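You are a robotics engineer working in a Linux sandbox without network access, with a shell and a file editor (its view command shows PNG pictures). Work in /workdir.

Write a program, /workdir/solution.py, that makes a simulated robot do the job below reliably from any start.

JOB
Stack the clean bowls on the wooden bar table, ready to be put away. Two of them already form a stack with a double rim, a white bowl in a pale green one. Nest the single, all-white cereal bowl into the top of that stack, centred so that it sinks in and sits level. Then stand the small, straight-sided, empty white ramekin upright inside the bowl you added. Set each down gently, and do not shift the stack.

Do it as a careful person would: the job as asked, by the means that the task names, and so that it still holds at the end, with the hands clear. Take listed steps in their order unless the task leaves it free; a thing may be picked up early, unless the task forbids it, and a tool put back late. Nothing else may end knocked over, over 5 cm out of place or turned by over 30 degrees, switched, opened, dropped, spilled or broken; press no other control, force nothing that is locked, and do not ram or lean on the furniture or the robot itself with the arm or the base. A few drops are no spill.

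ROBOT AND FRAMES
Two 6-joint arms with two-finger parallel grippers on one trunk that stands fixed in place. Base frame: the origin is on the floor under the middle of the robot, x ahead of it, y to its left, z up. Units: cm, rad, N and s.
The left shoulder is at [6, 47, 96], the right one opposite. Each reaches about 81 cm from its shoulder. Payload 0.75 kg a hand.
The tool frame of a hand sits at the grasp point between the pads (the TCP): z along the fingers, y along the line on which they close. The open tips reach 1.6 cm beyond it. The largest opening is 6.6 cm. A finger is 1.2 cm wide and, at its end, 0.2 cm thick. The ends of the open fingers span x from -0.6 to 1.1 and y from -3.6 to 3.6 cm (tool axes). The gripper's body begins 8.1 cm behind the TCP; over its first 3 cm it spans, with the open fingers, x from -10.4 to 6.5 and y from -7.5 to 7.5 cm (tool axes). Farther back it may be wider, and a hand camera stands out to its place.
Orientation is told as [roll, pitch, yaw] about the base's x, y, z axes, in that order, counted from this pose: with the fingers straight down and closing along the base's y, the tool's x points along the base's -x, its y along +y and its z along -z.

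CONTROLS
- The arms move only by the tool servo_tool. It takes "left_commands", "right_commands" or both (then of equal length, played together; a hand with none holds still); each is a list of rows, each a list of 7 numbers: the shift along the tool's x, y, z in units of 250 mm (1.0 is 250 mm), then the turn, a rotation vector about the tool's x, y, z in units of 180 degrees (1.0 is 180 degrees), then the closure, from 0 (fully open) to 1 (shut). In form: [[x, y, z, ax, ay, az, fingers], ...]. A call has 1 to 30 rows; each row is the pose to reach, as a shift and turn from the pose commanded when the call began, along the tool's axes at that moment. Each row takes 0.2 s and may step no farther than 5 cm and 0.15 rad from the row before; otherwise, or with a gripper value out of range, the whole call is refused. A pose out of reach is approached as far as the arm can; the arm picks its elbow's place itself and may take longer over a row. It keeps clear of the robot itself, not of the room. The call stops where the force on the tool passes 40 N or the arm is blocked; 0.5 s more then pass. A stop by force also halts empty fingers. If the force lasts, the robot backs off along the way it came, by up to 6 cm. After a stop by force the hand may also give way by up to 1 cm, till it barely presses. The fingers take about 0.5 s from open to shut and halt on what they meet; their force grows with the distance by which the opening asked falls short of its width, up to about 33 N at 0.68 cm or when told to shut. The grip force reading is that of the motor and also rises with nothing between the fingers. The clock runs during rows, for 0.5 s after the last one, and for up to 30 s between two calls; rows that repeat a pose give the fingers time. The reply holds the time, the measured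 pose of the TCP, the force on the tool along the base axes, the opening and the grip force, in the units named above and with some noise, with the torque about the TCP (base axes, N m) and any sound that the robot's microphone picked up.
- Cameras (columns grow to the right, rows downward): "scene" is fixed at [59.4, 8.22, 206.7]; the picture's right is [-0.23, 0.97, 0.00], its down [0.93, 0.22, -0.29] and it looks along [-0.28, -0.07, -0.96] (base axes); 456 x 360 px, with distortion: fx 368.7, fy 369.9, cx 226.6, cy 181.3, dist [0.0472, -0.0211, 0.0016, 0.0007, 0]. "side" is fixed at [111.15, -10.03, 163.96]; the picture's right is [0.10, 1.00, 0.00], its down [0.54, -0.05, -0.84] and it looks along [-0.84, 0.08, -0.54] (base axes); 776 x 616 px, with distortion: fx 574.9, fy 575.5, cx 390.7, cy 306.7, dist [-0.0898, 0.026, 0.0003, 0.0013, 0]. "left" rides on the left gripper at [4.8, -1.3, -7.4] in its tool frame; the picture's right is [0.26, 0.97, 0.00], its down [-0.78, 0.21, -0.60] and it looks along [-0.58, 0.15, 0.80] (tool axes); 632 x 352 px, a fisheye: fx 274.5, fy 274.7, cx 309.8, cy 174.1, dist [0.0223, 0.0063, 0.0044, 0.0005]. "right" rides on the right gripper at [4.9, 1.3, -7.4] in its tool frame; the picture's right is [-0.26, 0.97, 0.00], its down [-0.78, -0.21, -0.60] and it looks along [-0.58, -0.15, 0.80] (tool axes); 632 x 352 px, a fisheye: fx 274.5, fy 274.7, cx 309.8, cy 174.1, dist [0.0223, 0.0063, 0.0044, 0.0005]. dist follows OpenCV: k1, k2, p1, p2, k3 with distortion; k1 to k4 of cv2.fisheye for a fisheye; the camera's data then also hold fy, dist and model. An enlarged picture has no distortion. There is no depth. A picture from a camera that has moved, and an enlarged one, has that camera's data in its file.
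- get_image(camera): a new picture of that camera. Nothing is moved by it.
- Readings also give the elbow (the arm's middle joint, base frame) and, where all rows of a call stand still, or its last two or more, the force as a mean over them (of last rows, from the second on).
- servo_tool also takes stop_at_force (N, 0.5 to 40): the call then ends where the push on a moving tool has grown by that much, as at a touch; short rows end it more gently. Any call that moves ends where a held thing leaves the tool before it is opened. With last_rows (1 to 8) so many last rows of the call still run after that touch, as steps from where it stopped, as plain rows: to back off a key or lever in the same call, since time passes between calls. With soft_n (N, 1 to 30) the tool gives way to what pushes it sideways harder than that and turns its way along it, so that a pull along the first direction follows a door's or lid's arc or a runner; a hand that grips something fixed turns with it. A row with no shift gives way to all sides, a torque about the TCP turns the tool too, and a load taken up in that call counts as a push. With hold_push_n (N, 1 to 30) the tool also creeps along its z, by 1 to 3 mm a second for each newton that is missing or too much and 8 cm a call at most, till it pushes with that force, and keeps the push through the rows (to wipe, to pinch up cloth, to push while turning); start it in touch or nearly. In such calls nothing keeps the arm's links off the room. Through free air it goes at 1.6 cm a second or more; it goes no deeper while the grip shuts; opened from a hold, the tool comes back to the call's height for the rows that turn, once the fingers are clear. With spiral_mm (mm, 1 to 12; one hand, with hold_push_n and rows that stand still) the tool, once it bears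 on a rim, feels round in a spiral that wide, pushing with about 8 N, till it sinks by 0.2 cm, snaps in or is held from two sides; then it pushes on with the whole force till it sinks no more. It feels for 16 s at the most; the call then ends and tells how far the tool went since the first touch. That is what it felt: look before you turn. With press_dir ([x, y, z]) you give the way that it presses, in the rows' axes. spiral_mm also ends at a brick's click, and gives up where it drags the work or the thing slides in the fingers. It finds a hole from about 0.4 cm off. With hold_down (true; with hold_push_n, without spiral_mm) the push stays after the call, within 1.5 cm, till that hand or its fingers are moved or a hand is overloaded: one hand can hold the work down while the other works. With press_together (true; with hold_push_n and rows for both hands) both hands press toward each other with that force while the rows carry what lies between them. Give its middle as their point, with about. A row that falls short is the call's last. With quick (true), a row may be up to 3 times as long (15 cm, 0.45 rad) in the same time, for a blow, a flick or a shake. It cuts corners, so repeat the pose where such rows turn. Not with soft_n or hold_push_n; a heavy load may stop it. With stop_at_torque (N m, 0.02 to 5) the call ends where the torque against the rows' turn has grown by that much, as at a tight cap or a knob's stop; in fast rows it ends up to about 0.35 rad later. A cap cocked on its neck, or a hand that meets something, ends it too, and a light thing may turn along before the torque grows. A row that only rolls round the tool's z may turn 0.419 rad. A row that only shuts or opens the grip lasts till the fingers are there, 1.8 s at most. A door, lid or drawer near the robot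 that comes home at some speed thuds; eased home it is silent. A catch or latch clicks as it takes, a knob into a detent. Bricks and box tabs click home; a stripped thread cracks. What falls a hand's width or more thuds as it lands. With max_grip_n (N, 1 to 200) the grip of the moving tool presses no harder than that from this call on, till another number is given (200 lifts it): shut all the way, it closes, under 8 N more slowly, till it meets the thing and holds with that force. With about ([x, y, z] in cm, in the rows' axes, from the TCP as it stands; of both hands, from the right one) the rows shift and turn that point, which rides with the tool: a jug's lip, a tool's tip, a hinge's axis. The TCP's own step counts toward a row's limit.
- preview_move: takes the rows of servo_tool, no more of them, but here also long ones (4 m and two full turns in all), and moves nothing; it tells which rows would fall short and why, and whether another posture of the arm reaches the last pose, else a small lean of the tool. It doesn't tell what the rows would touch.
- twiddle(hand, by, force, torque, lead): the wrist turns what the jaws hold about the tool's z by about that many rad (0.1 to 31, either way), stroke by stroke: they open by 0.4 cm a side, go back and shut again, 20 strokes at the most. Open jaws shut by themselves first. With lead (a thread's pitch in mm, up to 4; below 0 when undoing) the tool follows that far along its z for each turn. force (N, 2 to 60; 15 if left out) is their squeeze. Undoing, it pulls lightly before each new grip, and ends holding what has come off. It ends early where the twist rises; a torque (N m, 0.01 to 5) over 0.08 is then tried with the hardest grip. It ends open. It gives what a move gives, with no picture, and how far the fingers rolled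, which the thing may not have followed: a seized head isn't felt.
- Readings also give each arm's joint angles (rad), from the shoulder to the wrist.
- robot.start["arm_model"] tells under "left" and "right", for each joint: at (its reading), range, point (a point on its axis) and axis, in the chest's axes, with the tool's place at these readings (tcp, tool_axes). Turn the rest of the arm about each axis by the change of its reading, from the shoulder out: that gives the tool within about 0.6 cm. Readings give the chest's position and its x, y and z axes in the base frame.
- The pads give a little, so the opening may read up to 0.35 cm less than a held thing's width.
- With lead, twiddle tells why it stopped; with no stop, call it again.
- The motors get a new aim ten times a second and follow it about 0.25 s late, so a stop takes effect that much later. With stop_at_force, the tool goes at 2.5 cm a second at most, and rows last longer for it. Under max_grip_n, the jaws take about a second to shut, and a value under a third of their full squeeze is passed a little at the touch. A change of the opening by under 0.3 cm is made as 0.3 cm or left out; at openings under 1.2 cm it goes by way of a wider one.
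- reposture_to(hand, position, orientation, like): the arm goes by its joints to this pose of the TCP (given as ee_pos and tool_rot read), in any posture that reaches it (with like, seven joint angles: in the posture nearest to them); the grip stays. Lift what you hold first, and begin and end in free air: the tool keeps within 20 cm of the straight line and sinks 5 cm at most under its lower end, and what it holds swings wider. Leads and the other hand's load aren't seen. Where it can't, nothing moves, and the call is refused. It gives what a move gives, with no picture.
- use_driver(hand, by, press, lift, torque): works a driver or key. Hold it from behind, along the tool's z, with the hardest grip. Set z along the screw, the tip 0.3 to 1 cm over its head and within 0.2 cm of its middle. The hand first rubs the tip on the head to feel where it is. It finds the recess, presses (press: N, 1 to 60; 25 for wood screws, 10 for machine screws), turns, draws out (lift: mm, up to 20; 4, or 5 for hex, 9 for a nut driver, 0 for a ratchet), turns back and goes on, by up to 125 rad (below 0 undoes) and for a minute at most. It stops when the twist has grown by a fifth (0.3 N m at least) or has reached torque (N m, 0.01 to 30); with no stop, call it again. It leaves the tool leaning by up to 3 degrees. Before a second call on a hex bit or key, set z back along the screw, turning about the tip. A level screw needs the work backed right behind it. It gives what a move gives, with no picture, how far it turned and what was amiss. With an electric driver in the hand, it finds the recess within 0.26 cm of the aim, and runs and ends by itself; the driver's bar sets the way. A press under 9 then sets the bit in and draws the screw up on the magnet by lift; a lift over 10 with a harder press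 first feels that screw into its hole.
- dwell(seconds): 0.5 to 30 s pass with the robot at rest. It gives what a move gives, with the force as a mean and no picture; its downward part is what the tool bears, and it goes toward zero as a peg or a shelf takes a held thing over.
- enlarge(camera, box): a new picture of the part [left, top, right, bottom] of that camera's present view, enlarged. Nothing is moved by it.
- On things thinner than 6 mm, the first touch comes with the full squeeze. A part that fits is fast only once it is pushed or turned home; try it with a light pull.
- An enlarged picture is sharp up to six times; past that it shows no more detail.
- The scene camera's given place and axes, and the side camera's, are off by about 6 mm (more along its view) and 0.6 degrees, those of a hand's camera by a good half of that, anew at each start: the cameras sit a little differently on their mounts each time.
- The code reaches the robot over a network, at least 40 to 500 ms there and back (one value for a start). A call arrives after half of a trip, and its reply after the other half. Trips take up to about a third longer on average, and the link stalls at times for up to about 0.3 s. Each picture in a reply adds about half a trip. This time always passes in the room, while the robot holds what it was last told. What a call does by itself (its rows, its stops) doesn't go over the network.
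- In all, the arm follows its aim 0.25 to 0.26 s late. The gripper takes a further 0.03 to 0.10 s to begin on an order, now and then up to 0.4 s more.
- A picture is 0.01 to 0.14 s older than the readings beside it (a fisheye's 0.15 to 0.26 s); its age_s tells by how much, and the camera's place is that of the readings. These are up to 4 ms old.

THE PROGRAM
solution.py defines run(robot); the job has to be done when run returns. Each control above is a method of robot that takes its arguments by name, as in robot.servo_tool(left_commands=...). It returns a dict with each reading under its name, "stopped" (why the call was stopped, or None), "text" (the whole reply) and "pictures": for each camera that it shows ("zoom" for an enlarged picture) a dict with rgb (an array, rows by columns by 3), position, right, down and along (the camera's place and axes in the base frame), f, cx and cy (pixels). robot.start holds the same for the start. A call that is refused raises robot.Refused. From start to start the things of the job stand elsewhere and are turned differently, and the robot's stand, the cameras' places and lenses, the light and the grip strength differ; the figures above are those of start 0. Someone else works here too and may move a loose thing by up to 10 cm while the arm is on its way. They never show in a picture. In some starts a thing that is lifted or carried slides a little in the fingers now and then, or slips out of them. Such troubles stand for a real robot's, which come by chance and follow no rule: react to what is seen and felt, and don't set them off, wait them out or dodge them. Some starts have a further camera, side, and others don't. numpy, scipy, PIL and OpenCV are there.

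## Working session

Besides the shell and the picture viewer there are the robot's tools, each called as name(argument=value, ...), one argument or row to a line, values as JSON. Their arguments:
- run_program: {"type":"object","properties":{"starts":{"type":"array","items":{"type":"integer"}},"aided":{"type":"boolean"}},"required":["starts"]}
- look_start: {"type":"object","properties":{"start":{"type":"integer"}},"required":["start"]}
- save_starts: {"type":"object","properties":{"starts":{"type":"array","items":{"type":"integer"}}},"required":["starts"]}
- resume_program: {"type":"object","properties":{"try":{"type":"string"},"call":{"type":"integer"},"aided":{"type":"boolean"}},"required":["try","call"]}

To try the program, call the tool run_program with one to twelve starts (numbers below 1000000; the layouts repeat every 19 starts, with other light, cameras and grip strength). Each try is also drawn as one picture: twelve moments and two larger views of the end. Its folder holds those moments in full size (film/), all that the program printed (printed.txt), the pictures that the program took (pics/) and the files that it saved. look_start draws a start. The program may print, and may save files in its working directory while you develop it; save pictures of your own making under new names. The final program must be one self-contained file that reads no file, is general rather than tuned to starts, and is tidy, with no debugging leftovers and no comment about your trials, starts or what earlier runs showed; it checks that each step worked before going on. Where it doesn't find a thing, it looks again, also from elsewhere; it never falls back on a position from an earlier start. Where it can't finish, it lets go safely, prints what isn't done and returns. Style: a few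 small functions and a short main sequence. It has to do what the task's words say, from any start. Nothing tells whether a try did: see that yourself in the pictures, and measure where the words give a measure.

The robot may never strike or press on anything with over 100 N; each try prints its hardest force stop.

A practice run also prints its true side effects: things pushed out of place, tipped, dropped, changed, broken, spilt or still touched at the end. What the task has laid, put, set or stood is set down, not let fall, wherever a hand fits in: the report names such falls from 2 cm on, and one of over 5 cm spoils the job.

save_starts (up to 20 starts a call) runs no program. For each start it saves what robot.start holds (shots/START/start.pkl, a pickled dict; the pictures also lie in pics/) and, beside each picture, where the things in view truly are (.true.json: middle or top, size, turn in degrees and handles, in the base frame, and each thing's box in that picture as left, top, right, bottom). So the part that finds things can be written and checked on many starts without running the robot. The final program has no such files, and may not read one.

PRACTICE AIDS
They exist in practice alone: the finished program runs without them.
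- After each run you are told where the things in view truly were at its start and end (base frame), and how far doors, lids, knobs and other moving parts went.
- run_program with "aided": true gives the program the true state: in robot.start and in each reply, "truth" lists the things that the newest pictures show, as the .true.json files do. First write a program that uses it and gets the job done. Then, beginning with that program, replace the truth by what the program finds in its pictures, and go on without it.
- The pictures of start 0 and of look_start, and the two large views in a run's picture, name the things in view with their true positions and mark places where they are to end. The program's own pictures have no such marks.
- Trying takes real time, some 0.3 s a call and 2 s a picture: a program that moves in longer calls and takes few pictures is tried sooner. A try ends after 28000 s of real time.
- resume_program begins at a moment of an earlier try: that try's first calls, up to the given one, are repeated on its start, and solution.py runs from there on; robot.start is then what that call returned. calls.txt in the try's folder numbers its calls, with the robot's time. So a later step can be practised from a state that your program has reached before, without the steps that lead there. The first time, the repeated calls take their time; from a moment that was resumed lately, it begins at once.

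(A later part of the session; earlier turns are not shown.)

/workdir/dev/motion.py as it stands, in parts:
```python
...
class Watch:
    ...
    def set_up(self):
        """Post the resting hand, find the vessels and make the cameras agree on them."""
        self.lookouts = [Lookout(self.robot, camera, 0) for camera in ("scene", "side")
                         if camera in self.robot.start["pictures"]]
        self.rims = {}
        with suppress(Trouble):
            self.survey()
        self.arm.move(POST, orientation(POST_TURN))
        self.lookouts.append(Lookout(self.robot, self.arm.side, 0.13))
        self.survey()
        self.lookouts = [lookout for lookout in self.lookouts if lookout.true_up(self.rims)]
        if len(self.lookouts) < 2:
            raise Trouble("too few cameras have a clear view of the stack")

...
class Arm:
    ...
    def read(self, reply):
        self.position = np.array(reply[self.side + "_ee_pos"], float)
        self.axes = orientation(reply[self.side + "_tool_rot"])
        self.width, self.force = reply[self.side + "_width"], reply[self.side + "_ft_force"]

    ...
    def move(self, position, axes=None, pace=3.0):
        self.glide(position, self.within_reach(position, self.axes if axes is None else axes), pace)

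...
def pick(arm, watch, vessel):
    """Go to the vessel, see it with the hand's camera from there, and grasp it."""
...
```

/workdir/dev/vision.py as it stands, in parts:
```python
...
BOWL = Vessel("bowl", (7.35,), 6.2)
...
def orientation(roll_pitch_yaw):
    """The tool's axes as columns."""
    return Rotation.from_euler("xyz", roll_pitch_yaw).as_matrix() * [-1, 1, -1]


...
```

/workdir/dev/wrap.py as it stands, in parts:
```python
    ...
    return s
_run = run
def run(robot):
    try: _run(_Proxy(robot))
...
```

```bash
cd /workdir/runs/028_start200; ls; grep -v "outline\[" trace.txt | cut -c1-230 | head -120
```

```text
calls.txt
film
film.png
log.pkl
pics
printed.txt
solution.py
trace.txt
  fit[search] stack sc#2 c[ 52.01   7.17 107.14] n[-0.  0.] dg0.2 share 0.85 [0.86]  
  fit[search] bowl sc#4 c[ 56.04 -12.53 106.33] n[-0.01  0.  ] dg0.1 share 0.96 [0.96] | true [54.9, -12.8, 103.1] t0 y94.0 err [1.18 0.27 0.13] 
  fit[search] ramekin sc#6 c[ 34.23   9.2  104.13] n[0. 0.] dg0.4 share 0.99 [0.99] | true [33.3, 9.1, 102.1] t0 y-4.0 err [ 0.92  0.09 -0.09] 
#7 t59.4 set_up n3 d[ 0.01 -0.06 -0.21] r1 p[29.43, -19.68, 140.51] F[11.6, 4.7, 21.5] w6.59 g0.0 q6 2.388 
  fit[true_up] stack sc#9 c[ 52.09   7.27 107.13] n[-0.  0.] dg0.1 share 0.85 [0.84]  
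  fit[true_up] stack si#11 c[ 52.12   7.46 107.48] n[0. 0.] dg0.5 share 0.91 [0.91]  
  fit[true_up] stack ri#13 c[ 51.91   6.96 107.28] n[-0. -0.] dg0.3 share 0.81 [0.81]  
  swing 0 pitch 0
#14 t66.5 pick n25 d[-21.72   8.18  16.51] r139 p[33.99, -19.37, 134.25] F[9.8, 6.5, 16.7] w6.59 g0.0 q6 3.058  right hand out of reach, approached as far as the arm can: row 8 (row 8: joint 6 at its end (1 is at the shoulder); sh
  fit[pick] bowl ri#15 c[ 54.7  -13.43 105.05] n[0.04 0.06] dg2.0 share 0.69 [0.7] | true [54.9, -12.8, 103.1] t0 y94.0 err [-0.33 -0.81 -1.14] 
#16 t68.8 pick n21 d[-14.95  11.63  20.84] r103 p[34.07, -19.39, 134.13] F[3.9, 5.3, 4.7] w6.59 g0.0 q6 3.058  right hand out of reach, approached as far as the arm can: row 1 (row 1: joint 6 at its end (1 is at the shoulder); sho
  fit[grasp] bowl ri#17 c[ 54.74 -13.39 105.08] n[0.04 0.06] dg0.1 share 0.69 [0.69] | true [54.9, -12.8, 103.1] t0 y94.0 err [-0.28 -0.77 -1.11] 
#18 t70.2 grasp n23 d[-16.66  12.14  22.89] r103 p[34.31, -19.43, 133.78] F[9.7, 8.9, 18.4] w6.59 g0.1 q6 3.058  right hand out of reach, approached as far as the arm can: row 1 (row 1: joint 6 at its end (1 is at the shoulder); s
  fit[grasp] bowl ri#19 c[ 54.75 -13.45 105.1 ] n[0.04 0.06] dg0.1 share 0.70 [0.7] | true [54.9, -12.8, 103.1] t0 y94.0 err [-0.27 -0.85 -1.09] 
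#20 t71.9 grasp n23 d[-16.28  11.96  22.66] r102 p[34.46, -19.59, 133.68] F[7.6, 9.3, 15.8] w6.59 g0.1 q6 3.061  right hand out of reach, approached as far as the arm can: row 1 (row 1: joint 6 at its end (1 is at the shoulder); s
  fit[grasp] bowl ri#21 c[ 54.66 -13.38 105.09] n[0.03 0.06] dg0.1 share 0.71 [0.71] | true [54.9, -12.8, 103.1] t0 y94.0 err [-0.34 -0.77 -1.1 ] 
#22 t73.5 grasp n23 d[-16.07  11.93  22.64] r101 p[34.54, -19.64, 133.47] F[9.5, 8.2, 15.9] w6.59 g0.1 q6 3.058  right hand out of reach, approached as far as the arm can: row 1 (row 1: joint 6 at its end (1 is at the shoulder); s
  fit[grasp] bowl ri#23 c[ 54.63 -13.44 105.14] n[0.04 0.06] dg0.1 share 0.72 [0.72] | true [54.9, -12.8, 103.1] t0 y94.0 err [-0.38 -0.84 -1.06] 
#24 t75.1 grasp n22 d[-15.76  11.83  22.51] r101 p[34.76, -19.69, 133.27] F[9.0, 8.1, 16.0] w6.59 g0.1 q6 3.058  right hand out of reach, approached as far as the arm can: row 1 (row 1: joint 6 at its end (1 is at the shoulder); s
  fit[grasp] bowl ri#25 c[ 54.7  -13.43 105.15] n[0.04 0.06] dg0.1 share 0.72 [0.72] | true [54.9, -12.8, 103.1] t0 y94.0 err [-0.31 -0.8  -1.04] 
#26 t76.7 grasp n22 d[-15.58  11.7   22.39] r101 p[34.96, -19.87, 133.16] F[8.1, 7.4, 15.2] w6.59 g0.1 q6 3.061  right hand out of reach, approached as far as the arm can: row 1 (row 1: joint 6 at its end (1 is at the shoulder); s
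  fit[grasp] bowl ri#27 c[ 54.62 -13.44 105.23] n[0.04 0.06] dg0.1 share 0.73 [0.72] | true [54.9, -12.8, 103.1] t0 y94.0 err [-0.39 -0.81 -0.96] 
#28 t78.1 grasp n22 d[-15.36  11.6   22.24] r100 p[35.2, -19.93, 132.76] F[8.9, 8.8, 16.3] w6.59 g0.1 q6 3.054  right hand out of reach, approached as far as the arm can: row 1 (row 1: joint 6 at its end (1 is at the shoulder); sh
  fit[grasp] bowl ri#29 c[ 54.65 -13.39 105.23] n[0.04 0.06] dg0.1 share 0.73 [0.73] | true [54.9, -12.8, 103.1] t0 y94.0 err [-0.37 -0.76 -0.96] 
#30 t79.7 grasp n22 d[-14.86  11.42  22.06] r100 p[35.4, -20.01, 132.55] F[9.3, 8.4, 16.3] w6.59 g0.1 q6 3.06  right hand out of reach, approached as far as the arm can: row 1 (row 1: joint 6 at its end (1 is at the shoulder); sho
  fit[grasp] bowl ri#31 c[ 54.55 -13.45 105.29] n[0.04 0.05] dg0.1 share 0.75 [0.75] | true [54.9, -12.8, 103.1] t0 y94.0 err [-0.47 -0.81 -0.9 ] 
#32 t81.3 grasp n22 d[-14.62  11.26  21.84] r99 p[35.63, -20.15, 132.29] F[11.0, 6.2, 15.6] w6.59 g0.0 q6 3.06  right hand out of reach, approached as far as the arm can: row 1 (row 1: joint 6 at its end (1 is at the shoulder); sh
#33 t82.5 hoist n3 d[ 0.14 -0.13 -0.5 ] r1 p[35.47, -20.23, 132.42] F[6.9, 5.4, 5.1] w6.59 g0.0 q6 3.061 
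#34 t83.8 hoist n3 d[ 0.14 -0.13 -0.51] r1 p[35.12, -20.55, 132.94] F[6.4, 7.5, 7.5] w6.59 g0.1 q6 3.06 
#35 t85.0 hoist n3 d[ 0.14 -0.13 -0.51] r1 p[34.74, -20.83, 133.34] F[10.0, 6.4, 16.7] w6.59 g0.1 q6 3.06 
#36 t85.8 withdraw n1 d[0. 0. 0.] r0 p[34.73, -20.83, 133.33] F[9.9, 6.9, 15.5] w6.59 g0.1 q6 3.06 
#37 t87.1 hoist n3 d[ 0.14 -0.13 -0.52] r1 p[34.52, -20.99, 133.63] F[9.0, 5.1, 11.5] w6.59 g0.1 q6 3.06 
#38 t88.3 hoist n3 d[ 0.15 -0.13 -0.52] r1 p[34.19, -21.26, 134.1] F[7.1, 5.8, 6.3] w6.59 g0.0 q6 3.058 
#39 t89.5 hoist n3 d[ 0.15 -0.14 -0.53] r1 p[33.88, -21.51, 134.4] F[8.1, 2.9, 9.1] w6.59 g0.2 q6 3.058 
#40 t91.3 withdraw n6 d[ 0.  -0.  -3.5] r0 p[31.99, -23.94, 135.8] F[2.7, 4.9, -6.4] w6.59 g0.1 q6 3.04 
#41 t93.0 withdraw n5 d[-3.8  -0.67 -7.01] r0 p[25.69, -29.61, 136.74] F[5.3, 6.1, 13.7] w6.59 g0.0 q6 2.962 
#42 t93.8 withdraw n1 d[0. 0. 0.] r0 p[25.69, -29.61, 136.72] F[5.0, 7.2, 12.7] w6.59 g0.0 q6 2.962 
#43 t96.2 withdraw n9 d[ 7.39 -4.78  6.88] r41 p[28.56, -20.03, 140.78] F[-4.0, -2.4, -5.6] w6.59 g0.1 q6 2.386 
  fit[search] stack sc#45 c[ 52.02   7.17 107.15] n[-0.  0.] dg0.2 share 0.83 [0.83]  
  fit[search] bowl sc#47 c[ 56.04 -12.53 106.34] n[-0.01  0.  ] dg0.1 share 0.97 [0.97] | true [54.9, -12.8, 103.1] t0 y94.0 err [1.18 0.27 0.14] 
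  fit[search] ramekin sc#49 c[ 34.23   9.2  104.13] n[0. 0.] dg0.4 share 0.99 [0.99] | true [33.3, 9.1, 102.1] t0 y-4.0 err [ 0.92  0.09 -0.09] 
#50 t101.0 set_up n3 d[0.12 0.47 0.08] r1 p[28.97, -19.97, 141.01] F[-9.1, -3.8, -22.3] w6.59 g0.0 q6 2.384 
  fit[true_up] stack sc#52 c[ 52.09   7.27 107.13] n[-0.  0.] dg0.1 share 0.85 [0.84]  
  fit[true_up] stack si#54 c[ 52.12   7.46 107.48] n[0. 0.] dg0.5 share 0.91 [0.91]  
  fit[true_up] stack ri#56 c[ 51.89   6.96 107.23] n[-0. -0.] dg0.3 share 0.78 [0.78]  
  swing 0 pitch 0
#57 t108.5 pick n25 d[-22.32   8.32  16.83] r140 p[34.39, -19.3, 134.21] F[9.0, 4.3, 13.1] w6.59 g0.0 q6 3.054  right hand out of reach, approached as far as the arm can: row 8 (row 8: joint 6 at its end (1 is at the shoulder); sh
  fit[pick] bowl ri#58 c[ 54.73 -13.46 105.05] n[0.03 0.06] dg2.0 share 0.69 [0.69] | true [54.9, -12.8, 103.1] t0 y94.0 err [-0.27 -0.85 -1.14] 
#59 t110.7 pick n21 d[-15.14  11.24  20.65] r102 p[34.46, -19.33, 134.01] F[8.7, 6.0, 14.5] w6.59 g0.0 q6 3.058  right hand out of reach, approached as far as the arm can: row 1 (row 1: joint 6 at its end (1 is at the shoulder); s
  fit[grasp] bowl ri#60 c[ 54.83 -13.56 104.97] n[0.03 0.06] dg0.2 share 0.72 [0.72] | true [54.9, -12.8, 103.1] t0 y94.0 err [-0.17 -0.96 -1.22] 
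#61 t112.1 grasp n23 d[-16.79  11.83  22.77] r102 p[34.6, -19.42, 133.88] F[6.7, 8.1, 15.6] w6.59 g0.0 q6 3.061  right hand out of reach, approached as far as the arm can: row 1 (row 1: joint 6 at its end (1 is at the shoulder); s
  fit[grasp] bowl ri#62 c[ 54.75 -13.41 105.08] n[0.04 0.06] dg0.2 share 0.70 [0.7] | true [54.9, -12.8, 103.1] t0 y94.0 err [-0.27 -0.8  -1.12] 
#63 t113.7 grasp n23 d[-16.38  11.82  22.63] r102 p[34.75, -19.47, 133.71] F[7.3, 8.0, 17.0] w6.59 g0.0 q6 3.054  right hand out of reach, approached as far as the arm can: row 1 (row 1: joint 6 at its end (1 is at the shoulder); 
  fit[grasp] bowl ri#64 c[ 54.8  -13.4  105.04] n[0.04 0.06] dg0.1 share 0.70 [0.71] | true [54.9, -12.8, 103.1] t0 y94.0 err [-0.21 -0.78 -1.15] 
#65 t115.3 grasp n23 d[-16.31  11.73  22.56] r101 p[34.9, -19.46, 133.52] F[7.3, 6.5, 16.4] w6.59 g0.1 q6 3.056  right hand out of reach, approached as far as the arm can: row 1 (row 1: joint 6 at its end (1 is at the shoulder); s
  fit[grasp] bowl ri#66 c[ 54.74 -13.42 105.11] n[0.04 0.06] dg0.1 share 0.70 [0.7] | true [54.9, -12.8, 103.1] t0 y94.0 err [-0.27 -0.8  -1.09] 
#67 t116.9 grasp n22 d[-16.13  11.56  22.35] r101 p[34.99, -19.53, 133.44] F[4.1, 5.8, 5.9] w6.59 g0.1 q6 3.061  right hand out of reach, approached as far as the arm can: row 1 (row 1: joint 6 at its end (1 is at the shoulder); s
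  fit[grasp] bowl ri#68 c[ 54.73 -13.49 105.21] n[0.04 0.05] dg0.1 share 0.72 [0.72] | true [54.9, -12.8, 103.1] t0 y94.0 err [-0.3  -0.85 -0.98] 
#69 t118.5 grasp n22 d[-15.89  11.53  22.22] r101 p[35.16, -19.63, 133.17] F[8.8, 6.5, 15.0] w6.59 g0.1 q6 3.058  right hand out of reach, approached as far as the arm can: row 1 (row 1: joint 6 at its end (1 is at the shoulder); 
  fit[grasp] bowl ri#70 c[ 54.67 -13.51 105.22] n[0.05 0.06] dg0.1 share 0.72 [0.72] | true [54.9, -12.8, 103.1] t0 y94.0 err [-0.38 -0.89 -0.97] 
#71 t120.2 grasp n22 d[-15.55  11.35  22.05] r101 p[35.21, -19.68, 133.12] F[8.0, 5.8, 14.9] w6.59 g0.0 q6 3.063  right hand out of reach, approached as far as the arm can: row 1 (row 1: joint 6 at its end (1 is at the shoulder); 
  fit[grasp] bowl ri#72 c[ 54.65 -13.42 105.19] n[0.04 0.06] dg0.1 share 0.71 [0.71] | true [54.9, -12.8, 103.1] t0 y94.0 err [-0.39 -0.81 -1.  ] 
#73 t121.9 grasp n22 d[-15.46  11.19  22.15] r101 p[35.51, -19.76, 132.68] F[8.5, 7.7, 15.2] w6.59 g0.0 q6 3.054  right hand out of reach, approached as far as the arm can: row 1 (row 1: joint 6 at its end (1 is at the shoulder); 
  fit[grasp] bowl ri#74 c[ 54.63 -13.47 105.21] n[0.04 0.06] dg0.1 share 0.74 [0.74] | true [54.9, -12.8, 103.1] t0 y94.0 err [-0.4  -0.85 -0.98] 
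#75 t123.5 grasp n22 d[-14.99  11.22  21.77] r100 p[35.54, -19.79, 132.63] F[7.3, 6.5, 11.3] w6.59 g0.0 q6 3.056  right hand out of reach, approached as far as the arm can: row 1 (row 1: joint 6 at its end (1 is at the shoulder); 
#76 t124.8 hoist n3 d[ 0.14 -0.12 -0.51] r1 p[35.54, -19.97, 132.64] F[9.0, 7.4, 13.2] w6.59 g0.1 q6 3.058 
#77 t126.0 hoist n3 d[ 0.14 -0.12 -0.51] r1 p[35.22, -20.24, 133.09] F[8.8, 7.5, 11.6] w6.59 g0.0 q6 3.058 
#78 t127.2 hoist n3 d[ 0.14 -0.12 -0.51] r1 p[34.94, -20.56, 133.48] F[7.8, 7.6, 13.5] w6.59 g0.0 q6 3.053 
#79 t128.5 hoist n3 d[ 0.14 -0.13 -0.52] r1 p[34.7, -20.77, 133.7] F[5.5, 4.8, 6.4] w6.59 g0.1 q6 3.053 
#80 t129.3 withdraw n1 d[0. 0. 0.] r0 p[34.69, -20.77, 133.72] F[6.3, 3.7, 6.3] w6.59 g0.0 q6 3.053 
#81 t130.5 hoist n3 d[ 0.14 -0.13 -0.52] r1 p[34.33, -21.07, 134.17] F[7.6, 2.6, 7.3] w6.59 g0.1 q6 3.053 
#82 t131.8 hoist n3 d[ 0.15 -0.13 -0.53] r1 p[33.97, -21.33, 134.59] F[6.3, 6.5, 9.9] w6.59 g0.0 q6 3.053 
#83 t133.6 withdraw n6 d[-0.   0.  -3.5] r0 p[32.17, -23.53, 135.92] F[0.3, 2.8, -7.6] w6.59 g0.0 q6 3.04 
#84 t135.2 withdraw n5 d[-3.85 -0.66 -6.98] r0 p[25.82, -29.27, 136.86] F[5.2, 6.7, 13.3] w6.59 g0.0 q6 2.971 
#85 t136.0 withdraw n1 d[0. 0. 0.] r0 p[25.82, -29.28, 136.83] F[4.7, 6.5, 13.2] w6.59 g0.2 q6 2.971 
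#86 t138.5 withdraw n9 d[ 7.29 -4.55  6.55] r40 p[28.61, -20.1, 140.82] F[-7.7, -5.3, -21.8] w6.59 g0.0 q6 2.388 
  fit[search] stack sc#88 c[ 52.02   7.17 107.15] n[-0.  0.] dg0.2 share 0.83 [0.84]  
  fit[search] bowl sc#90 c[ 56.04 -12.53 106.34] n[-0.01  0.  ] dg0.1 share 0.96 [0.96] | true [54.9, -12.8, 103.1] t0 y94.0 err [1.19 0.27 0.14] 
  fit[search] ramekin sc#92 c[ 34.23   9.2  104.13] n[0. 0.] dg0.4 share 0.99 [0.99] | true [33.3, 9.1, 102.1] t0 y-4.0 err [ 0.92  0.09 -0.09] 
#93 t143.5 set_up n3 d[0.13 0.4  0.14] r1 p[28.9, -19.89, 140.96] F[-9.9, -4.3, -21.3] w6.59 g0.1 q6 2.381 
  fit[true_up] stack sc#95 c[ 52.09   7.27 107.12] n[-0.  0.] dg0.1 share 0.83 [0.84]  
  fit[true_up] stack si#97 c[ 52.13   7.47 107.5 ] n[0. 0.] dg0.5 share 0.91 [0.91]  
  fit[true_up] stack ri#99 c[ 51.9    6.99 107.19] n[-0. -0.] dg0.2 share 0.84 [0.84]  
  swing 0 pitch 0
#100 t149.9 pick n25 d[-22.42   8.35  16.69] r140 p[34.58, -19.14, 133.97] F[10.7, 6.4, 17.0] w6.59 g0.0 q6 3.056  right hand out of reach, approached as far as the arm can: row 8 (row 8: joint 6 at its end (1 is at the shoulder);
  fit[pick] bowl ri#101 c[ 54.77 -13.4  105.08] n[0.03 0.07] dg1.9 share 0.71 [0.71] | true [54.9, -12.8, 103.1] t0 y94.0 err [-0.22 -0.8  -1.11] 
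#102 t151.8 pick n21 d[-14.9   11.36  20.35] r102 p[34.64, -19.12, 133.77] F[9.9, 10.0, 16.8] w6.59 g0.0 q6 3.056  right hand out of reach, approached as far as the arm can: row 1 (row 1: joint 6 at its end (1 is at the shoulder);
  fit[grasp] bowl ri#103 c[ 54.81 -13.39 105.03] n[0.03 0.06] dg0.1 share 0.70 [0.7] | true [54.9, -12.8, 103.1] t0 y94.0 err [-0.2  -0.78 -1.16] 
#104 t153.3 grasp n23 d[-16.57  11.93  22.38] r102 p[34.77, -19.22, 133.61] F[9.9, 9.2, 17.0] w6.59 g0.0 q6 3.058  right hand out of reach, approached as far as the arm can: row 1 (row 1: joint 6 at its end (1 is at the shoulder);
  fit[grasp] bowl ri#105 c[ 54.74 -13.43 105.04] n[0.04 0.06] dg0.1 share 0.72 [0.72] | true [54.9, -12.8, 103.1] t0 y94.0 err [-0.28 -0.82 -1.15] 
#106 t154.7 grasp n23 d[-16.31  11.73  22.32] r102 p[35.03, -19.4, 133.4] F[7.9, 8.9, 12.4] w6.59 g0.1 q6 3.061  right hand out of reach, approached as far as the arm can: row 1 (row 1: joint 6 at its end (1 is at the shoulder); s
  fit[grasp] bowl ri#107 c[ 54.67 -13.43 105.16] n[0.04 0.06] dg0.1 share 0.72 [0.72] | true [54.9, -12.8, 103.1] t0 y94.0 err [-0.34 -0.81 -1.03] 
#108 t156.1 grasp n22 d[-15.98  11.57  22.1 ] r101 p[35.17, -19.49, 133.17] F[7.9, 7.6, 15.9] w6.59 g0.2 q6 3.06  right hand out of reach, approached as far as the arm can: row 1 (row 1: joint 6 at its end (1 is at the shoulder); 
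  fit[grasp] bowl ri#109 c[ 54.65 -13.38 105.2 ] n[0.04 0.06] dg0.1 share 0.73 [0.73] | true [54.9, -12.8, 103.1] t0 y94.0 err [-0.38 -0.77 -0.99] 
#110 t157.6 grasp n22 d[-15.58  11.45  21.99] r101 p[35.46, -19.48, 132.74] F[10.4, 9.1, 17.4] w6.59 g0.1 q6 3.06  right hand out of reach, approached as far as the arm can: row 1 (row 1: joint 6 at its end (1 is at the shoulder);
  fit[grasp] bowl ri#111 c[ 54.65 -13.44 105.22] n[0.04 0.06] dg0.1 share 0.72 [0.72] | true [54.9, -12.8, 103.1] t0 y94.0 err [-0.39 -0.82 -0.97] 
#112 t159.0 grasp n22 d[-15.21  11.26  21.64] r100 p[35.71, -19.63, 132.48] F[9.8, 9.3, 16.5] w6.59 g0.0 q6 3.06  right hand out of reach, approached as far as the arm can: row 1 (row 1: joint 6 at its end (1 is at the shoulder); 
  fit[grasp] bowl ri#113 c[ 54.67 -13.45 105.12] n[0.04 0.05] dg0.1 share 0.72 [0.72] | true [54.9, -12.8, 103.1] t0 y94.0 err [-0.37 -0.82 -1.07] 
#114 t160.4 grasp n22 d[-15.02  11.08  21.59] r100 p[35.91, -19.8, 132.27] F[10.6, 6.3, 12.9] w6.59 g0.0 q6 3.061  right hand out of reach, approached as far as the arm can: row 1 (row 1: joint 6 at its end (1 is at the shoulder);
  fit[grasp] bowl ri#115 c[ 54.68 -13.55 105.19] n[0.04 0.05] dg0.1 share 0.73 [0.73] | true [54.9, -12.8, 103.1] t0 y94.0 err [-0.35 -0.92 -1.  ] 
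#116 t161.9 grasp n21 d[-14.64  11.02  21.45] r99 p[35.91, -19.82, 132.29] F[8.4, 7.9, 14.9] w6.59 g0.1 q6 3.063  right hand out of reach, approached as far as the arm can: row 1 (row 1: joint 6 at its end (1 is at the shoulder); 
  fit[grasp] bowl ri#117 c[ 54.59 -13.42 105.29] n[0.04 0.05] dg0.2 share 0.76 [0.76] | true [54.9, -12.8, 103.1] t0 y94.0 err [-0.44 -0.77 -0.9 ] 
#118 t163.3 grasp n21 d[-14.54  11.05  21.39] r99 p[36.03, -19.86, 132.08] F[8.8, 7.8, 16.2] w6.59 g0.0 q6 3.061  right hand out of reach, approached as far as the arm can: row 1 (row 1: joint 6 at its end (1 is at the shoulder); 
#119 t164.6 hoist n3 d[ 0.14 -0.13 -0.5 ] r1 p[35.97, -19.95, 132.17] F[9.2, 8.2, 14.0] w6.59 g0.1 q6 3.061 
#120 t165.8 hoist n3 d[ 0.14 -0.13 -0.5 ] r1 p[35.68, -20.19, 132.57] F[6.4, 6.5, 6.9] w6.59 g0.0 q6 3.06 
#121 t167.0 hoist n3 d[ 0.14 -0.13 -0.5 ] r1 p[35.42, -20.37, 132.92] F[8.7, 5.8, 10.2] w6.59 g0.0 q6 3.06 
#122 t168.3 hoist n3 d[ 0.15 -0.13 -0.51] r1 p[35.11, -20.63, 133.32] F[9.4, 5.8, 10.6] w6.59 g0.1 q6 3.06 
#123 t169.1 withdraw n1 d[0. 0. 0.] r0 p[35.1, -20.63, 133.32] F[8.7, 5.8, 10.4] w6.59 g0.0 q6 3.06 
#124 t170.3 hoist n3 d[ 0.15 -0.13 -0.51] r1 p[34.75, -20.89, 133.69] F[9.5, 5.2, 9.0] w6.59 g0.1 q6 3.058 
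#125 t171.6 hoist n3 d[ 0.15 -0.13 -0.52] r1 p[34.32, -21.21, 134.16] F[9.2, 5.1, 12.2] w6.59 g0.1 q6 3.058 
#126 t172.8 hoist n3 d[ 0.15 -0.14 -0.52] r1 p[34.0, -21.45, 134.58] F[9.9, 5.4, 16.0] w6.59 g0.1 q6 3.058 
#127 t174.6 withdraw n6 d[ 0.  -0.  -3.5] r0 p[32.07, -23.73, 135.81] F[1.6, 2.7, -8.3] w6.59 g0.1 q6 3.046 
#128 t176.3 withdraw n5 d[-3.76 -0.64 -7.03] r0 p[25.92, -29.55, 136.71] F[5.7, 6.4, 13.6] w6.59 g0.1 q6 2.957 
#129 t177.1 withdraw n1 d[0. 0. 0.] r0 p[25.92, -29.55, 136.69] F[5.1, 6.2, 13.9] w6.59 g0.0 q6 2.957 
#130 t179.5 withdraw n9 d[ 7.26 -4.92  6.75] r41 p[28.56, -19.99, 140.81] F[-8.2, -6.6, -23.4] w6.59 g0.1 q6 2.395 
  fit[search] stack sc#132 c[ 52.02   7.17 107.15] n[-0.  0.] dg0.2 share 0.84 [0.85]  
  fit[search] bowl sc#134 c[ 56.05 -12.52 106.34] n[-0.01  0.  ] dg0.2 share 0.96 [0.96] | true [54.9, -12.8, 103.1] t0 y94.0 err [1.19 0.27 0.14] 
  fit[search] ramekin sc#136 c[ 34.23   9.2  104.12] n[0. 0.] dg0.4 share 0.99 [1.] | true [33.3, 9.1, 102.1] t0 y-4.0 err [ 0.92  0.09 -0.1 ] 
#137 t184.4 set_up n3 d[0.07 0.47 0.06] r1 p[28.85, -19.83, 140.85] F[-9.6, -4.2, -19.5] w6.59 g0.1 q6 2.386 
  fit[true_up] stack sc#139 c[ 52.09   7.27 107.13] n[-0.  0.] dg0.1 share 0.83 [0.84]  
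```

View /workdir/runs/028_start200/film.png

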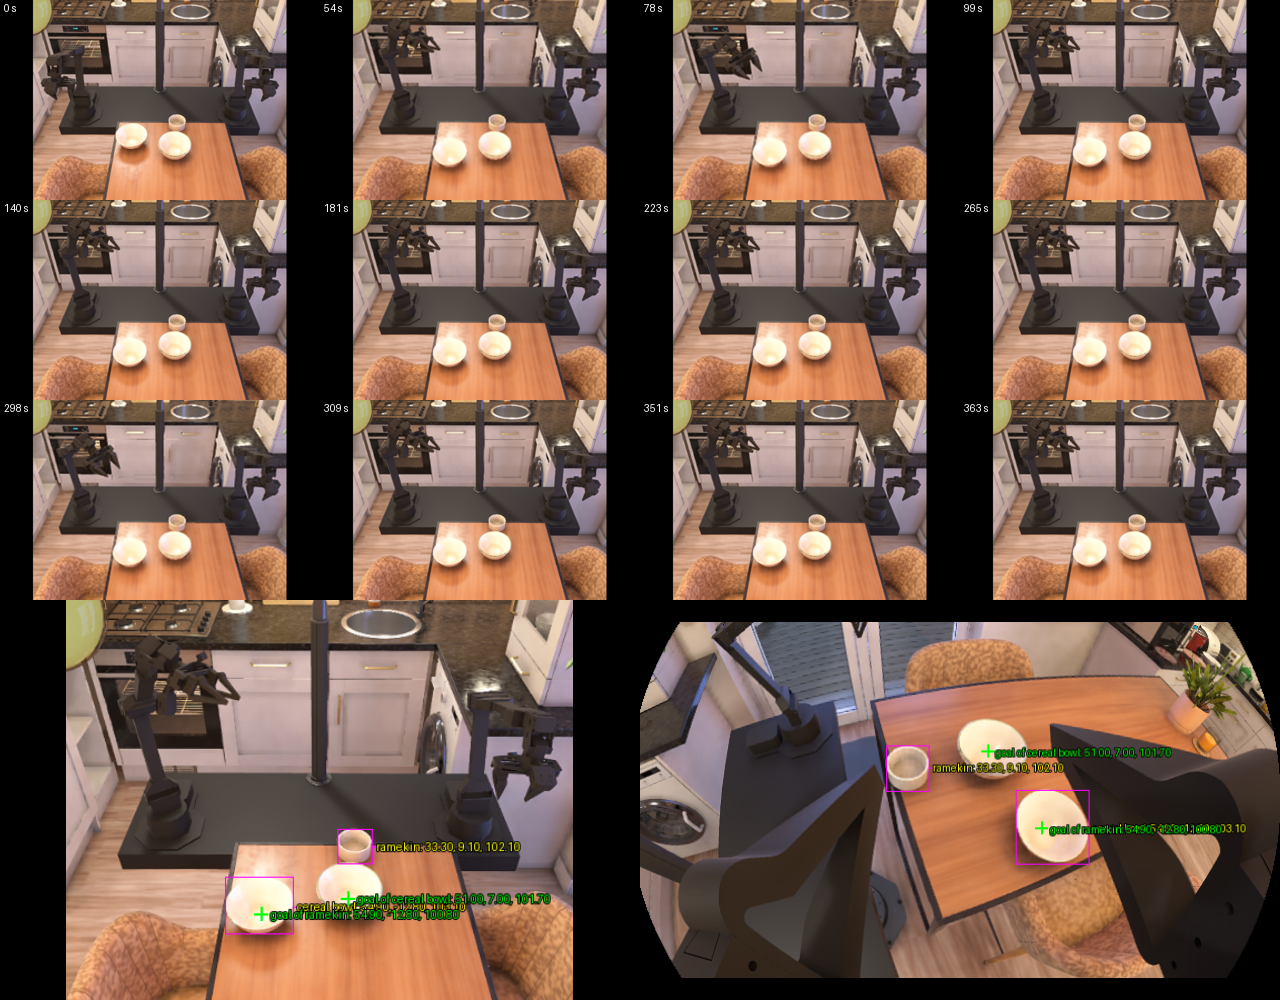

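```bash
cd /workdir/dev; python3 - <<'E'
s=open('motion.py').read()
s=s.replace("""    with suppress(Trouble):
        pick(arm, watch, BOWL)
        for height in (2.5, 1.5):""","""    with suppress(Trouble):
        arm.move(*arm.home)
        pick(arm, watch, BOWL)
        for height in (2.5, 1.5):""")
open('motion.py','w').write(s)
w=open('wrap.py').read()
w=w.replace("_run = run\n","""_init = Arm.__init__
def _init2(self, robot, side):
    _init(self, robot, side)
    if robot.start.get('time', 0) > 1: self.home = np.array([30.0, 47.0 if side == 'left' else -47.0, 115.8]), orientation([0, 0, 0])
Arm.__init__ = _init2
_run = run
""")
open('wrap.py','w').write(w)
E
cat vision.py motion.py wrap.py > ../solution.py
```

```text
(no output)
```

resume_program(
  try="026_start200",
  call=39,
  aided=true,
)

```text
start 200: the program ran to its end; ended at 429 s after 293 calls; force stops 0; side effects: none; picture: runs/029_start200/film.png
truly, at the start (base frame, cm): cereal bowl middle [45.0, -13.0, 103.1], turned 90.0 degrees; pantry bowl top [51.0, 7.0, 100.5], turned 90.0 degrees; ramekin middle [33.3, 9.1, 102.1], turned -4.0 degrees
truly, at the end (base frame, cm): cereal bowl middle [51.0, 7.0, 105.1], turned 127.0 degrees; pantry bowl top [51.0, 7.0, 100.5], turned 91.0 degrees; ramekin middle [51.0, 7.0, 105.5], turned -9.0 degrees
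Looking again: a move was stopped: stopped in row 12 (left hand): the held thing left the tool; the commanded pose is now the measured one.
Looking again: a move was stopped: stopped in row 7 (left hand): the held thing left the tool; the commanded pose is now the measured one.
The bowl is nested in the stack, and the ramekin stands in it.
```

```bash
cd /workdir/runs/029_start200; grep -v "outline\[" trace.txt | cut -c1-200 | sed -n 8,75p; cd /workdir/dev; python3 summ.py 029
```

```text
#14 t69.4 fetch n20 d[-34.83  -1.54 -11.9 ] r108 p[29.76, -46.99, 115.57] F[12.4, 0.6, 11.9] w6.59 g0.1 q6 -0.009 
  swing 0 pitch 0
#15 t74.7 pick n23 d[-16.56  28.34  -1.64] r126 p[46.1, -18.79, 118.06] F[-17.4, -13.4, -18.0] w6.59 g0.1 q6 -1.555 
  fit[pick] bowl ri#16 c[ 54.69 -13.29 105.6 ] n[0.02 0.03] dg1.7 share 0.78 [0.78] | true [54.9, -12.8, 103.1] t0 y94.0 err [-0.29 -0.6  -0.6 ] 
#17 t78.2 pick n8 d[-0.13  1.33  8.04] r3 p[47.84, -17.31, 110.65] F[1.7, 1.2, 7.8] w6.59 g0.1 q6 -1.569 
  fit[grasp] bowl ri#18 c[ 54.86 -13.3  105.6 ] n[0.02 0.02] dg0.2 share 0.61 [0.61] | true [54.9, -12.8, 103.1] t0 y94.0 err [-0.11 -0.56 -0.6 ] 
#19 t80.6 grasp n5 d[0.35 0.25 3.36] r1 p[48.91, -16.98, 107.38] F[0.6, 1.4, 5.5] w6.59 g0.1 q6 -1.567 
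  fit[grasp] bowl ri#20 c[ 54.97 -13.33 105.67] n[0.02 0.01] dg0.1 share 0.64 [0.64] | true [54.9, -12.8, 103.1] t0 y94.0 err [-0.   -0.57 -0.53] 
#21 t82.7 lower n3 d[-0.    0.09  0.2 ] r0 p[48.91, -16.98, 107.04] F[4.9, 2.2, 7.9] w6.59 g0.1 q6 -1.564 
#22 t83.9 lower n3 d[-0.    0.09  0.2 ] r0 p[48.94, -16.98, 106.95] F[4.2, 3.1, 8.3] w6.59 g0.0 q6 -1.564 
#23 t85.1 lower n3 d[-0.    0.09  0.2 ] r0 p[48.95, -16.97, 106.58] F[5.0, 2.8, 7.4] w6.59 g0.1 q6 -1.564 
#24 t86.4 lower n3 d[-0.    0.09  0.2 ] r0 p[48.96, -16.96, 106.48] F[1.1, 1.1, 5.6] w6.59 g0.1 q6 -1.564 
#25 t87.6 lower n3 d[-0.    0.09  0.2 ] r0 p[48.93, -16.97, 106.03] F[5.8, 4.8, 8.2] w6.59 g0.1 q6 -1.564 
#26 t88.8 lower n3 d[-0.    0.09  0.2 ] r0 p[48.98, -16.94, 106.02] F[0.4, 0.8, 5.8] w6.59 g0.1 q6 -1.564 
#27 t90.0 lower n3 d[-0.    0.09  0.2 ] r0 p[48.98, -16.94, 105.74] F[5.7, 3.7, 8.3] w6.59 g0.0 q6 -1.564 
#28 t91.3 lower n3 d[-0.    0.09  0.2 ] r0 p[49.02, -16.92, 105.51] F[4.4, 4.1, 7.6] w6.59 g0.0 q6 -1.564 
#29 t92.5 lower n3 d[-0.    0.09  0.2 ] r0 p[48.95, -16.99, 104.99] F[6.8, 5.7, 7.4] w6.59 g0.0 q6 -1.564 
  fit[grasp] bowl ri#30 c[ 55.04 -13.28 105.71] n[0.03 0.01] dg0.1 share 0.68 [0.69] | true [54.9, -12.8, 103.1] t0 y94.0 err [ 0.05 -0.52 -0.49] 
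#31 t94.8 take n4 d[0. 0. 0.] r0 p[49.03, -16.94, 105.02] F[1.8, 1.9, 4.5] w0.34 g32.9 q6 -1.566 
#32 t96.0 hoist n3 d[ 0.   -0.09 -0.4 ] r0 p[48.97, -16.99, 105.08] F[9.4, 7.8, 9.2] w0.34 g33.1 q6 -1.566 
#33 t97.3 hoist n3 d[ 0.   -0.09 -0.4 ] r0 p[48.96, -16.99, 105.09] F[-1.8, -0.7, -3.6] w0.34 g32.8 q6 -1.566 
#34 t98.5 hoist n3 d[ 0.   -0.09 -0.4 ] r0 p[48.96, -16.99, 105.11] F[7.3, 5.0, -1.2] w0.34 g32.8 q6 -1.566 
#35 t99.7 hoist n3 d[ 0.   -0.09 -0.4 ] r0 p[48.94, -17.01, 105.13] F[7.9, 5.9, -0.4] w0.34 g33.3 q6 -1.566 
#36 t101.0 hoist n3 d[ 0.   -0.09 -0.4 ] r0 p[48.89, -17.04, 105.16] F[15.8, 11.2, 4.1] w0.34 g33.4 q6 -1.564 
#37 t102.2 hoist n3 d[ 0.   -0.09 -0.4 ] r0 p[48.89, -17.1, 105.17] F[15.8, 10.4, 1.6] w0.34 g33.2 q6 -1.562 
#38 t103.4 hoist n3 d[ 0.   -0.09 -0.4 ] r0 p[48.9, -17.11, 105.49] F[20.1, 15.0, 4.7] w0.34 g32.9 q6 -1.56 
#39 t104.7 hoist n3 d[ 0.   -0.09 -0.4 ] r0 p[48.83, -17.14, 105.61] F[9.6, 7.4, -5.3] w0.34 g33.2 q6 -1.56 
#40 t105.9 hoist n3 d[ 0.   -0.09 -0.4 ] r0 p[48.76, -17.22, 106.14] F[15.7, 10.5, -1.0] w0.34 g32.8 q6 -1.56 
#41 t107.5 take n5 d[ 0.   -0.81 -1.83] r0 p[48.57, -17.36, 108.04] F[-1.0, -0.8, -12.9] w0.34 g32.9 q6 -1.56 
  fit[take] bowl sc,si#43 c[ 55.45 -13.68 109.38] n[-0.01 -0.05] dg0.7 share 0.82 [0.82 0.8 ] | true [54.4, -13.8, 106.2] t3 y89.0 err [1.09 0.27 0.08] 
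#44 t112.1 fetch n11 d[-6.44  8.18 -3.14] r8 p[37.8, -16.82, 108.11] F[15.5, 13.8, 5.3] w0.34 g33.5 q6 -1.524 
  fit[fetch] bowl sc,si#46 c[ 44.34 -12.2  108.65] n[ 0.   -0.01] dg0.7 share 0.75 [0.59 0.74] | true [43.2, -12.3, 105.6] t1 y97.0 err [ 1.14  0.13 -0.05] 
#47 t114.5 fetch n3 d[-0.14  0.65  0.7 ] r1 p[37.41, -16.95, 107.24] F[15.9, 14.3, 4.2] w0.34 g33.2 q6 -1.51 
  fit[fetch] bowl sc,si#49 c[ 43.93 -12.29 107.8 ] n[ 0.01 -0.  ] dg0.1 share 0.73 [0.56 0.73] | true [42.8, -12.5, 104.7] t0 y97.0 err [1.12 0.22 0.  ] 
#50 t116.8 lower n3 d[-0.01  0.08  0.2 ] r0 p[37.41, -16.96, 107.04] F[15.2, 14.2, 4.2] w0.34 g33.1 q6 -1.51 
#51 t118.0 lower n3 d[-0.01  0.08  0.2 ] r0 p[37.41, -16.93, 106.96] F[9.3, 11.0, 0.8] w0.34 g33.1 q6 -1.51 
#52 t119.2 lower n3 d[-0.01  0.08  0.2 ] r0 p[37.33, -16.99, 106.64] F[12.6, 12.4, 4.3] w0.34 g32.9 q6 -1.51 
#53 t120.7 lower n3 d[-0.01  0.08  0.2 ] r0 p[37.33, -17.0, 106.61] F[12.8, 13.3, 4.6] w0.34 g33.2 q6 -1.51 
#54 t121.9 lower n3 d[-0.01  0.08  0.2 ] r0 p[37.32, -17.04, 106.31] F[12.6, 13.4, 4.8] w0.34 g33.2 q6 -1.51 
#55 t123.1 lower n3 d[-0.01  0.08  0.2 ] r0 p[37.3, -17.05, 106.2] F[12.7, 13.9, 3.8] w0.34 g33.1 q6 -1.51 
#56 t124.3 lower n3 d[-0.01  0.08  0.2 ] r0 p[37.33, -17.07, 106.08] F[10.7, 12.9, 3.1] w0.34 g33.1 q6 -1.51 
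#57 t125.6 lower n3 d[-0.01  0.08  0.2 ] r0 p[37.39, -17.03, 106.01] F[10.6, 12.1, 4.3] w0.34 g33.3 q6 -1.51 
#58 t126.8 lower n3 d[-0.01  0.08  0.2 ] r0 p[37.37, -17.07, 105.85] F[10.2, 10.8, 4.9] w0.34 g33.1 q6 -1.511 
#59 t128.0 lower n3 d[-0.01  0.08  0.2 ] r0 p[37.34, -17.06, 105.65] F[11.6, 11.7, 4.9] w0.34 g32.8 q6 -1.511 
#60 t129.3 lower n3 d[-0.01  0.08  0.2 ] r0 p[37.34, -17.07, 105.61] F[10.2, 12.1, 7.9] w0.34 g33.4 q6 -1.511 
#61 t130.5 lower n3 d[-0.01  0.09  0.2 ] r0 p[37.36, -17.06, 105.6] F[8.2, 10.2, 7.7] w0.34 g33.4 q6 -1.511 
#62 t131.7 lower n3 d[-0.01  0.09  0.2 ] r0 p[37.4, -17.07, 105.6] F[8.0, 9.5, 7.6] w0.34 g33.1 q6 -1.511 
#63 t133.0 lower n3 d[-0.01  0.09  0.2 ] r0 p[37.32, -17.15, 105.5] F[11.5, 9.8, 8.3] w0.34 g33.2 q6 -1.51 
#64 t134.2 lower n3 d[ 0.01 -0.1  -0.23] r0 p[37.31, -17.15, 105.51] F[4.0, 2.7, 0.2] w0.34 g33.0 q6 -1.51 
#65 t135.7 fetch n1 d[0. 0. 0.] r0 p[37.32, -17.14, 105.5] F[5.1, 5.0, 5.5] w1.05 g0.0 q6 -1.51 
#66 t136.9 hoist n3 d[ 0.03 -0.08 -0.4 ] r1 p[37.26, -17.21, 105.53] F[2.6, 1.9, -1.9] w1.05 g0.0 q6 -1.511 
#67 t138.1 hoist n3 d[ 0.03 -0.08 -0.4 ] r1 p[37.25, -17.23, 105.72] F[9.4, 9.5, 1.7] w1.05 g0.0 q6 -1.511 
#68 t139.3 hoist n3 d[ 0.03 -0.08 -0.4 ] r1 p[37.2, -17.26, 105.98] F[5.5, 6.3, -1.1] w1.05 g0.0 q6 -1.511 
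#69 t140.6 hoist n3 d[ 0.03 -0.08 -0.4 ] r1 p[37.12, -17.34, 106.4] F[7.2, 9.4, 0.6] w1.05 g0.1 q6 -1.511 
#70 t141.8 withdraw n1 d[0. 0. 0.] r0 p[37.16, -17.35, 106.42] F[-2.4, -3.0, -3.4] w1.74 g0.1 q6 -1.513 
#71 t143.0 hoist n3 d[ 0.03 -0.08 -0.4 ] r1 p[37.1, -17.44, 106.8] F[9.1, 9.0, 0.3] w1.74 g0.1 q6 -1.513 
#72 t144.2 hoist n3 d[ 0.03 -0.08 -0.4 ] r1 p[37.07, -17.49, 107.13] F[4.8, 6.5, -3.8] w1.74 g0.2 q6 -1.513 
#73 t145.5 hoist n3 d[ 0.03 -0.08 -0.4 ] r1 p[37.0, -17.58, 107.45] F[2.8, 2.4, -7.2] w1.74 g0.0 q6 -1.513 
#74 t147.3 withdraw n6 d[-0.   0.  -3.5] r0 p[35.67, -18.6, 110.39] F[2.2, -0.5, -10.1] w1.74 g0.0 q6 -1.513 
#75 t149.2 withdraw n6 d[  0.63   3.4  -11.23] r0 p[29.61, -24.18, 119.25] F[2.7, -0.2, -9.4] w1.74 g0.1 q6 -1.518 
#76 t151.2 withdraw n1 d[0. 0. 0.] r0 p[29.6, -24.18, 119.29] F[-0.8, -1.5, -3.8] w6.55 g0.0 q6 -1.518 
#77 t156.7 withdraw n24 d[16.89 15.49 -2.82] r135 p[29.67, -47.13, 116.02] F[-7.6, 1.0, -10.6] w6.55 g0.1 q6 -0.024 
  fit[search] stack sc#79 c[ 45.45 -11.86 107.93] n[-0.01 -0.02] dg1.3 share 0.41 [0.4]  
  fit[search] stack sc#80 c[ 52.01   7.17 107.14] n[-0.  0.] dg0.2 share 0.88 [0.88]  
  fit[search] bowl sc#82 c[ 43.95 -12.23 106.23] n[-0.01  0.  ] dg0.3 share 0.99 [0.98] | true [42.8, -12.5, 103.1] t0 y98.0 err [1.16 0.27 0.03] 
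  fit[search] ramekin sc#84 c[ 34.23   9.2  104.12] n[0. 0.] dg0.4 share 1.00 [1.] | true [33.3, 9.1, 102.1] t0 y-4.0 err [ 0.92  0.09 -0.1 ] 
#85 t166.3 set_up n20 d[  0.14  27.89 -24.13] r107 p[29.18, -20.27, 140.86] F[-7.1, -7.8, -20.3] w6.55 g0.2 q6 2.382 
  fit[true_up] stack sc#87 c[ 51.74   7.26 106.79] n[-0.  0.] dg0.4 share 0.87 [0.87]  
== 029_start200 t428.9 grip 33.7
 tak b#121 z10.1 t14 s.86 | z7.1 t14 y104 
   #126 t218.8 carry >>> Looking again: a move was stopped: stopped in row 12 (left hand): the held thing left the t
 loc b#143 z8.1 t1 s.93 | z5.1 t0 y127 
   #181 t294.7 skirt >>> Looking again: a move was stopped: stopped in row 7 (left hand): the held thing left the to
 loc r#197 z9.4 t19 s.12 | z2.1 t0 y-4 
 loc s#200 z8.2 t1 s.91 | z5.1 t0 y127 
 sta s#246 z8.1 t1 s.69 | z5.1 t0 y127 [51.0,7.0]y91
 tou r#266 z7.8 t1 s.65 | z5.5 t1 y-9 [51.0,7.0]y91
 sta r#270 z7.7 t1 s.64 | z5.5 t0 y-9 [51.0,7.0]y91
 loc r#287 z7.7 t0 s.99 | z5.5 t0 y-9 
```

View /workdir/runs/029_start200/film.png

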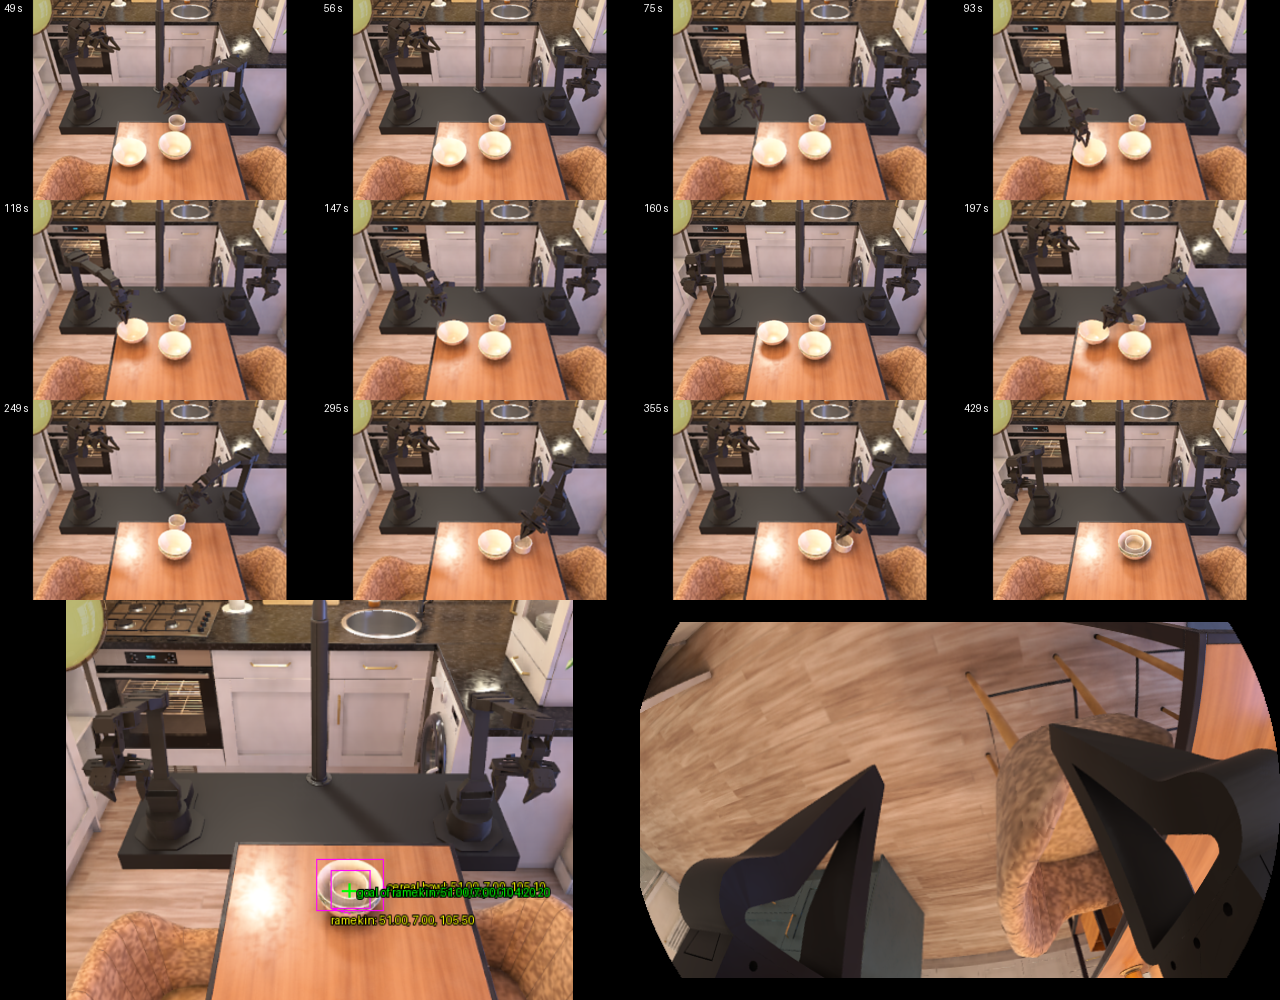

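resume_program(
  try="026_start207",
  call=57,
  aided=true,
)

```text
start 207: the program ran to its end; ended at 376 s after 274 calls; force stops 0; side effects: none; picture: runs/030_start207/film.png
truly, at the start (base frame, cm): cereal bowl middle [37.3, -8.6, 103.1], turned -84.0 degrees; pantry bowl top [51.0, 12.0, 100.5], turned 90.0 degrees; ramekin middle [34.3, 6.1, 102.1], turned -165.0 degrees; sage bowl middle [51.0, 12.0, 104.0], turned 90.0 degrees; cereal bowl middle [51.0, 12.0, 103.1], turned 90.0 degrees
truly, at the end (base frame, cm): cereal bowl middle [51.0, 11.9, 105.5], turned -61.0 degrees; pantry bowl top [50.9, 11.9, 100.5], turned 88.0 degrees; ramekin middle [51.0, 11.9, 105.9], turned -145.0 degrees; sage bowl middle [50.9, 11.9, 104.1], turned 88.0 degrees; cereal bowl middle [50.9, 11.9, 103.1], turned 88.0 degrees
Looking again: the bowl is no longer where it was.
The bowl is nested in the stack, and the ramekin stands in it.
```

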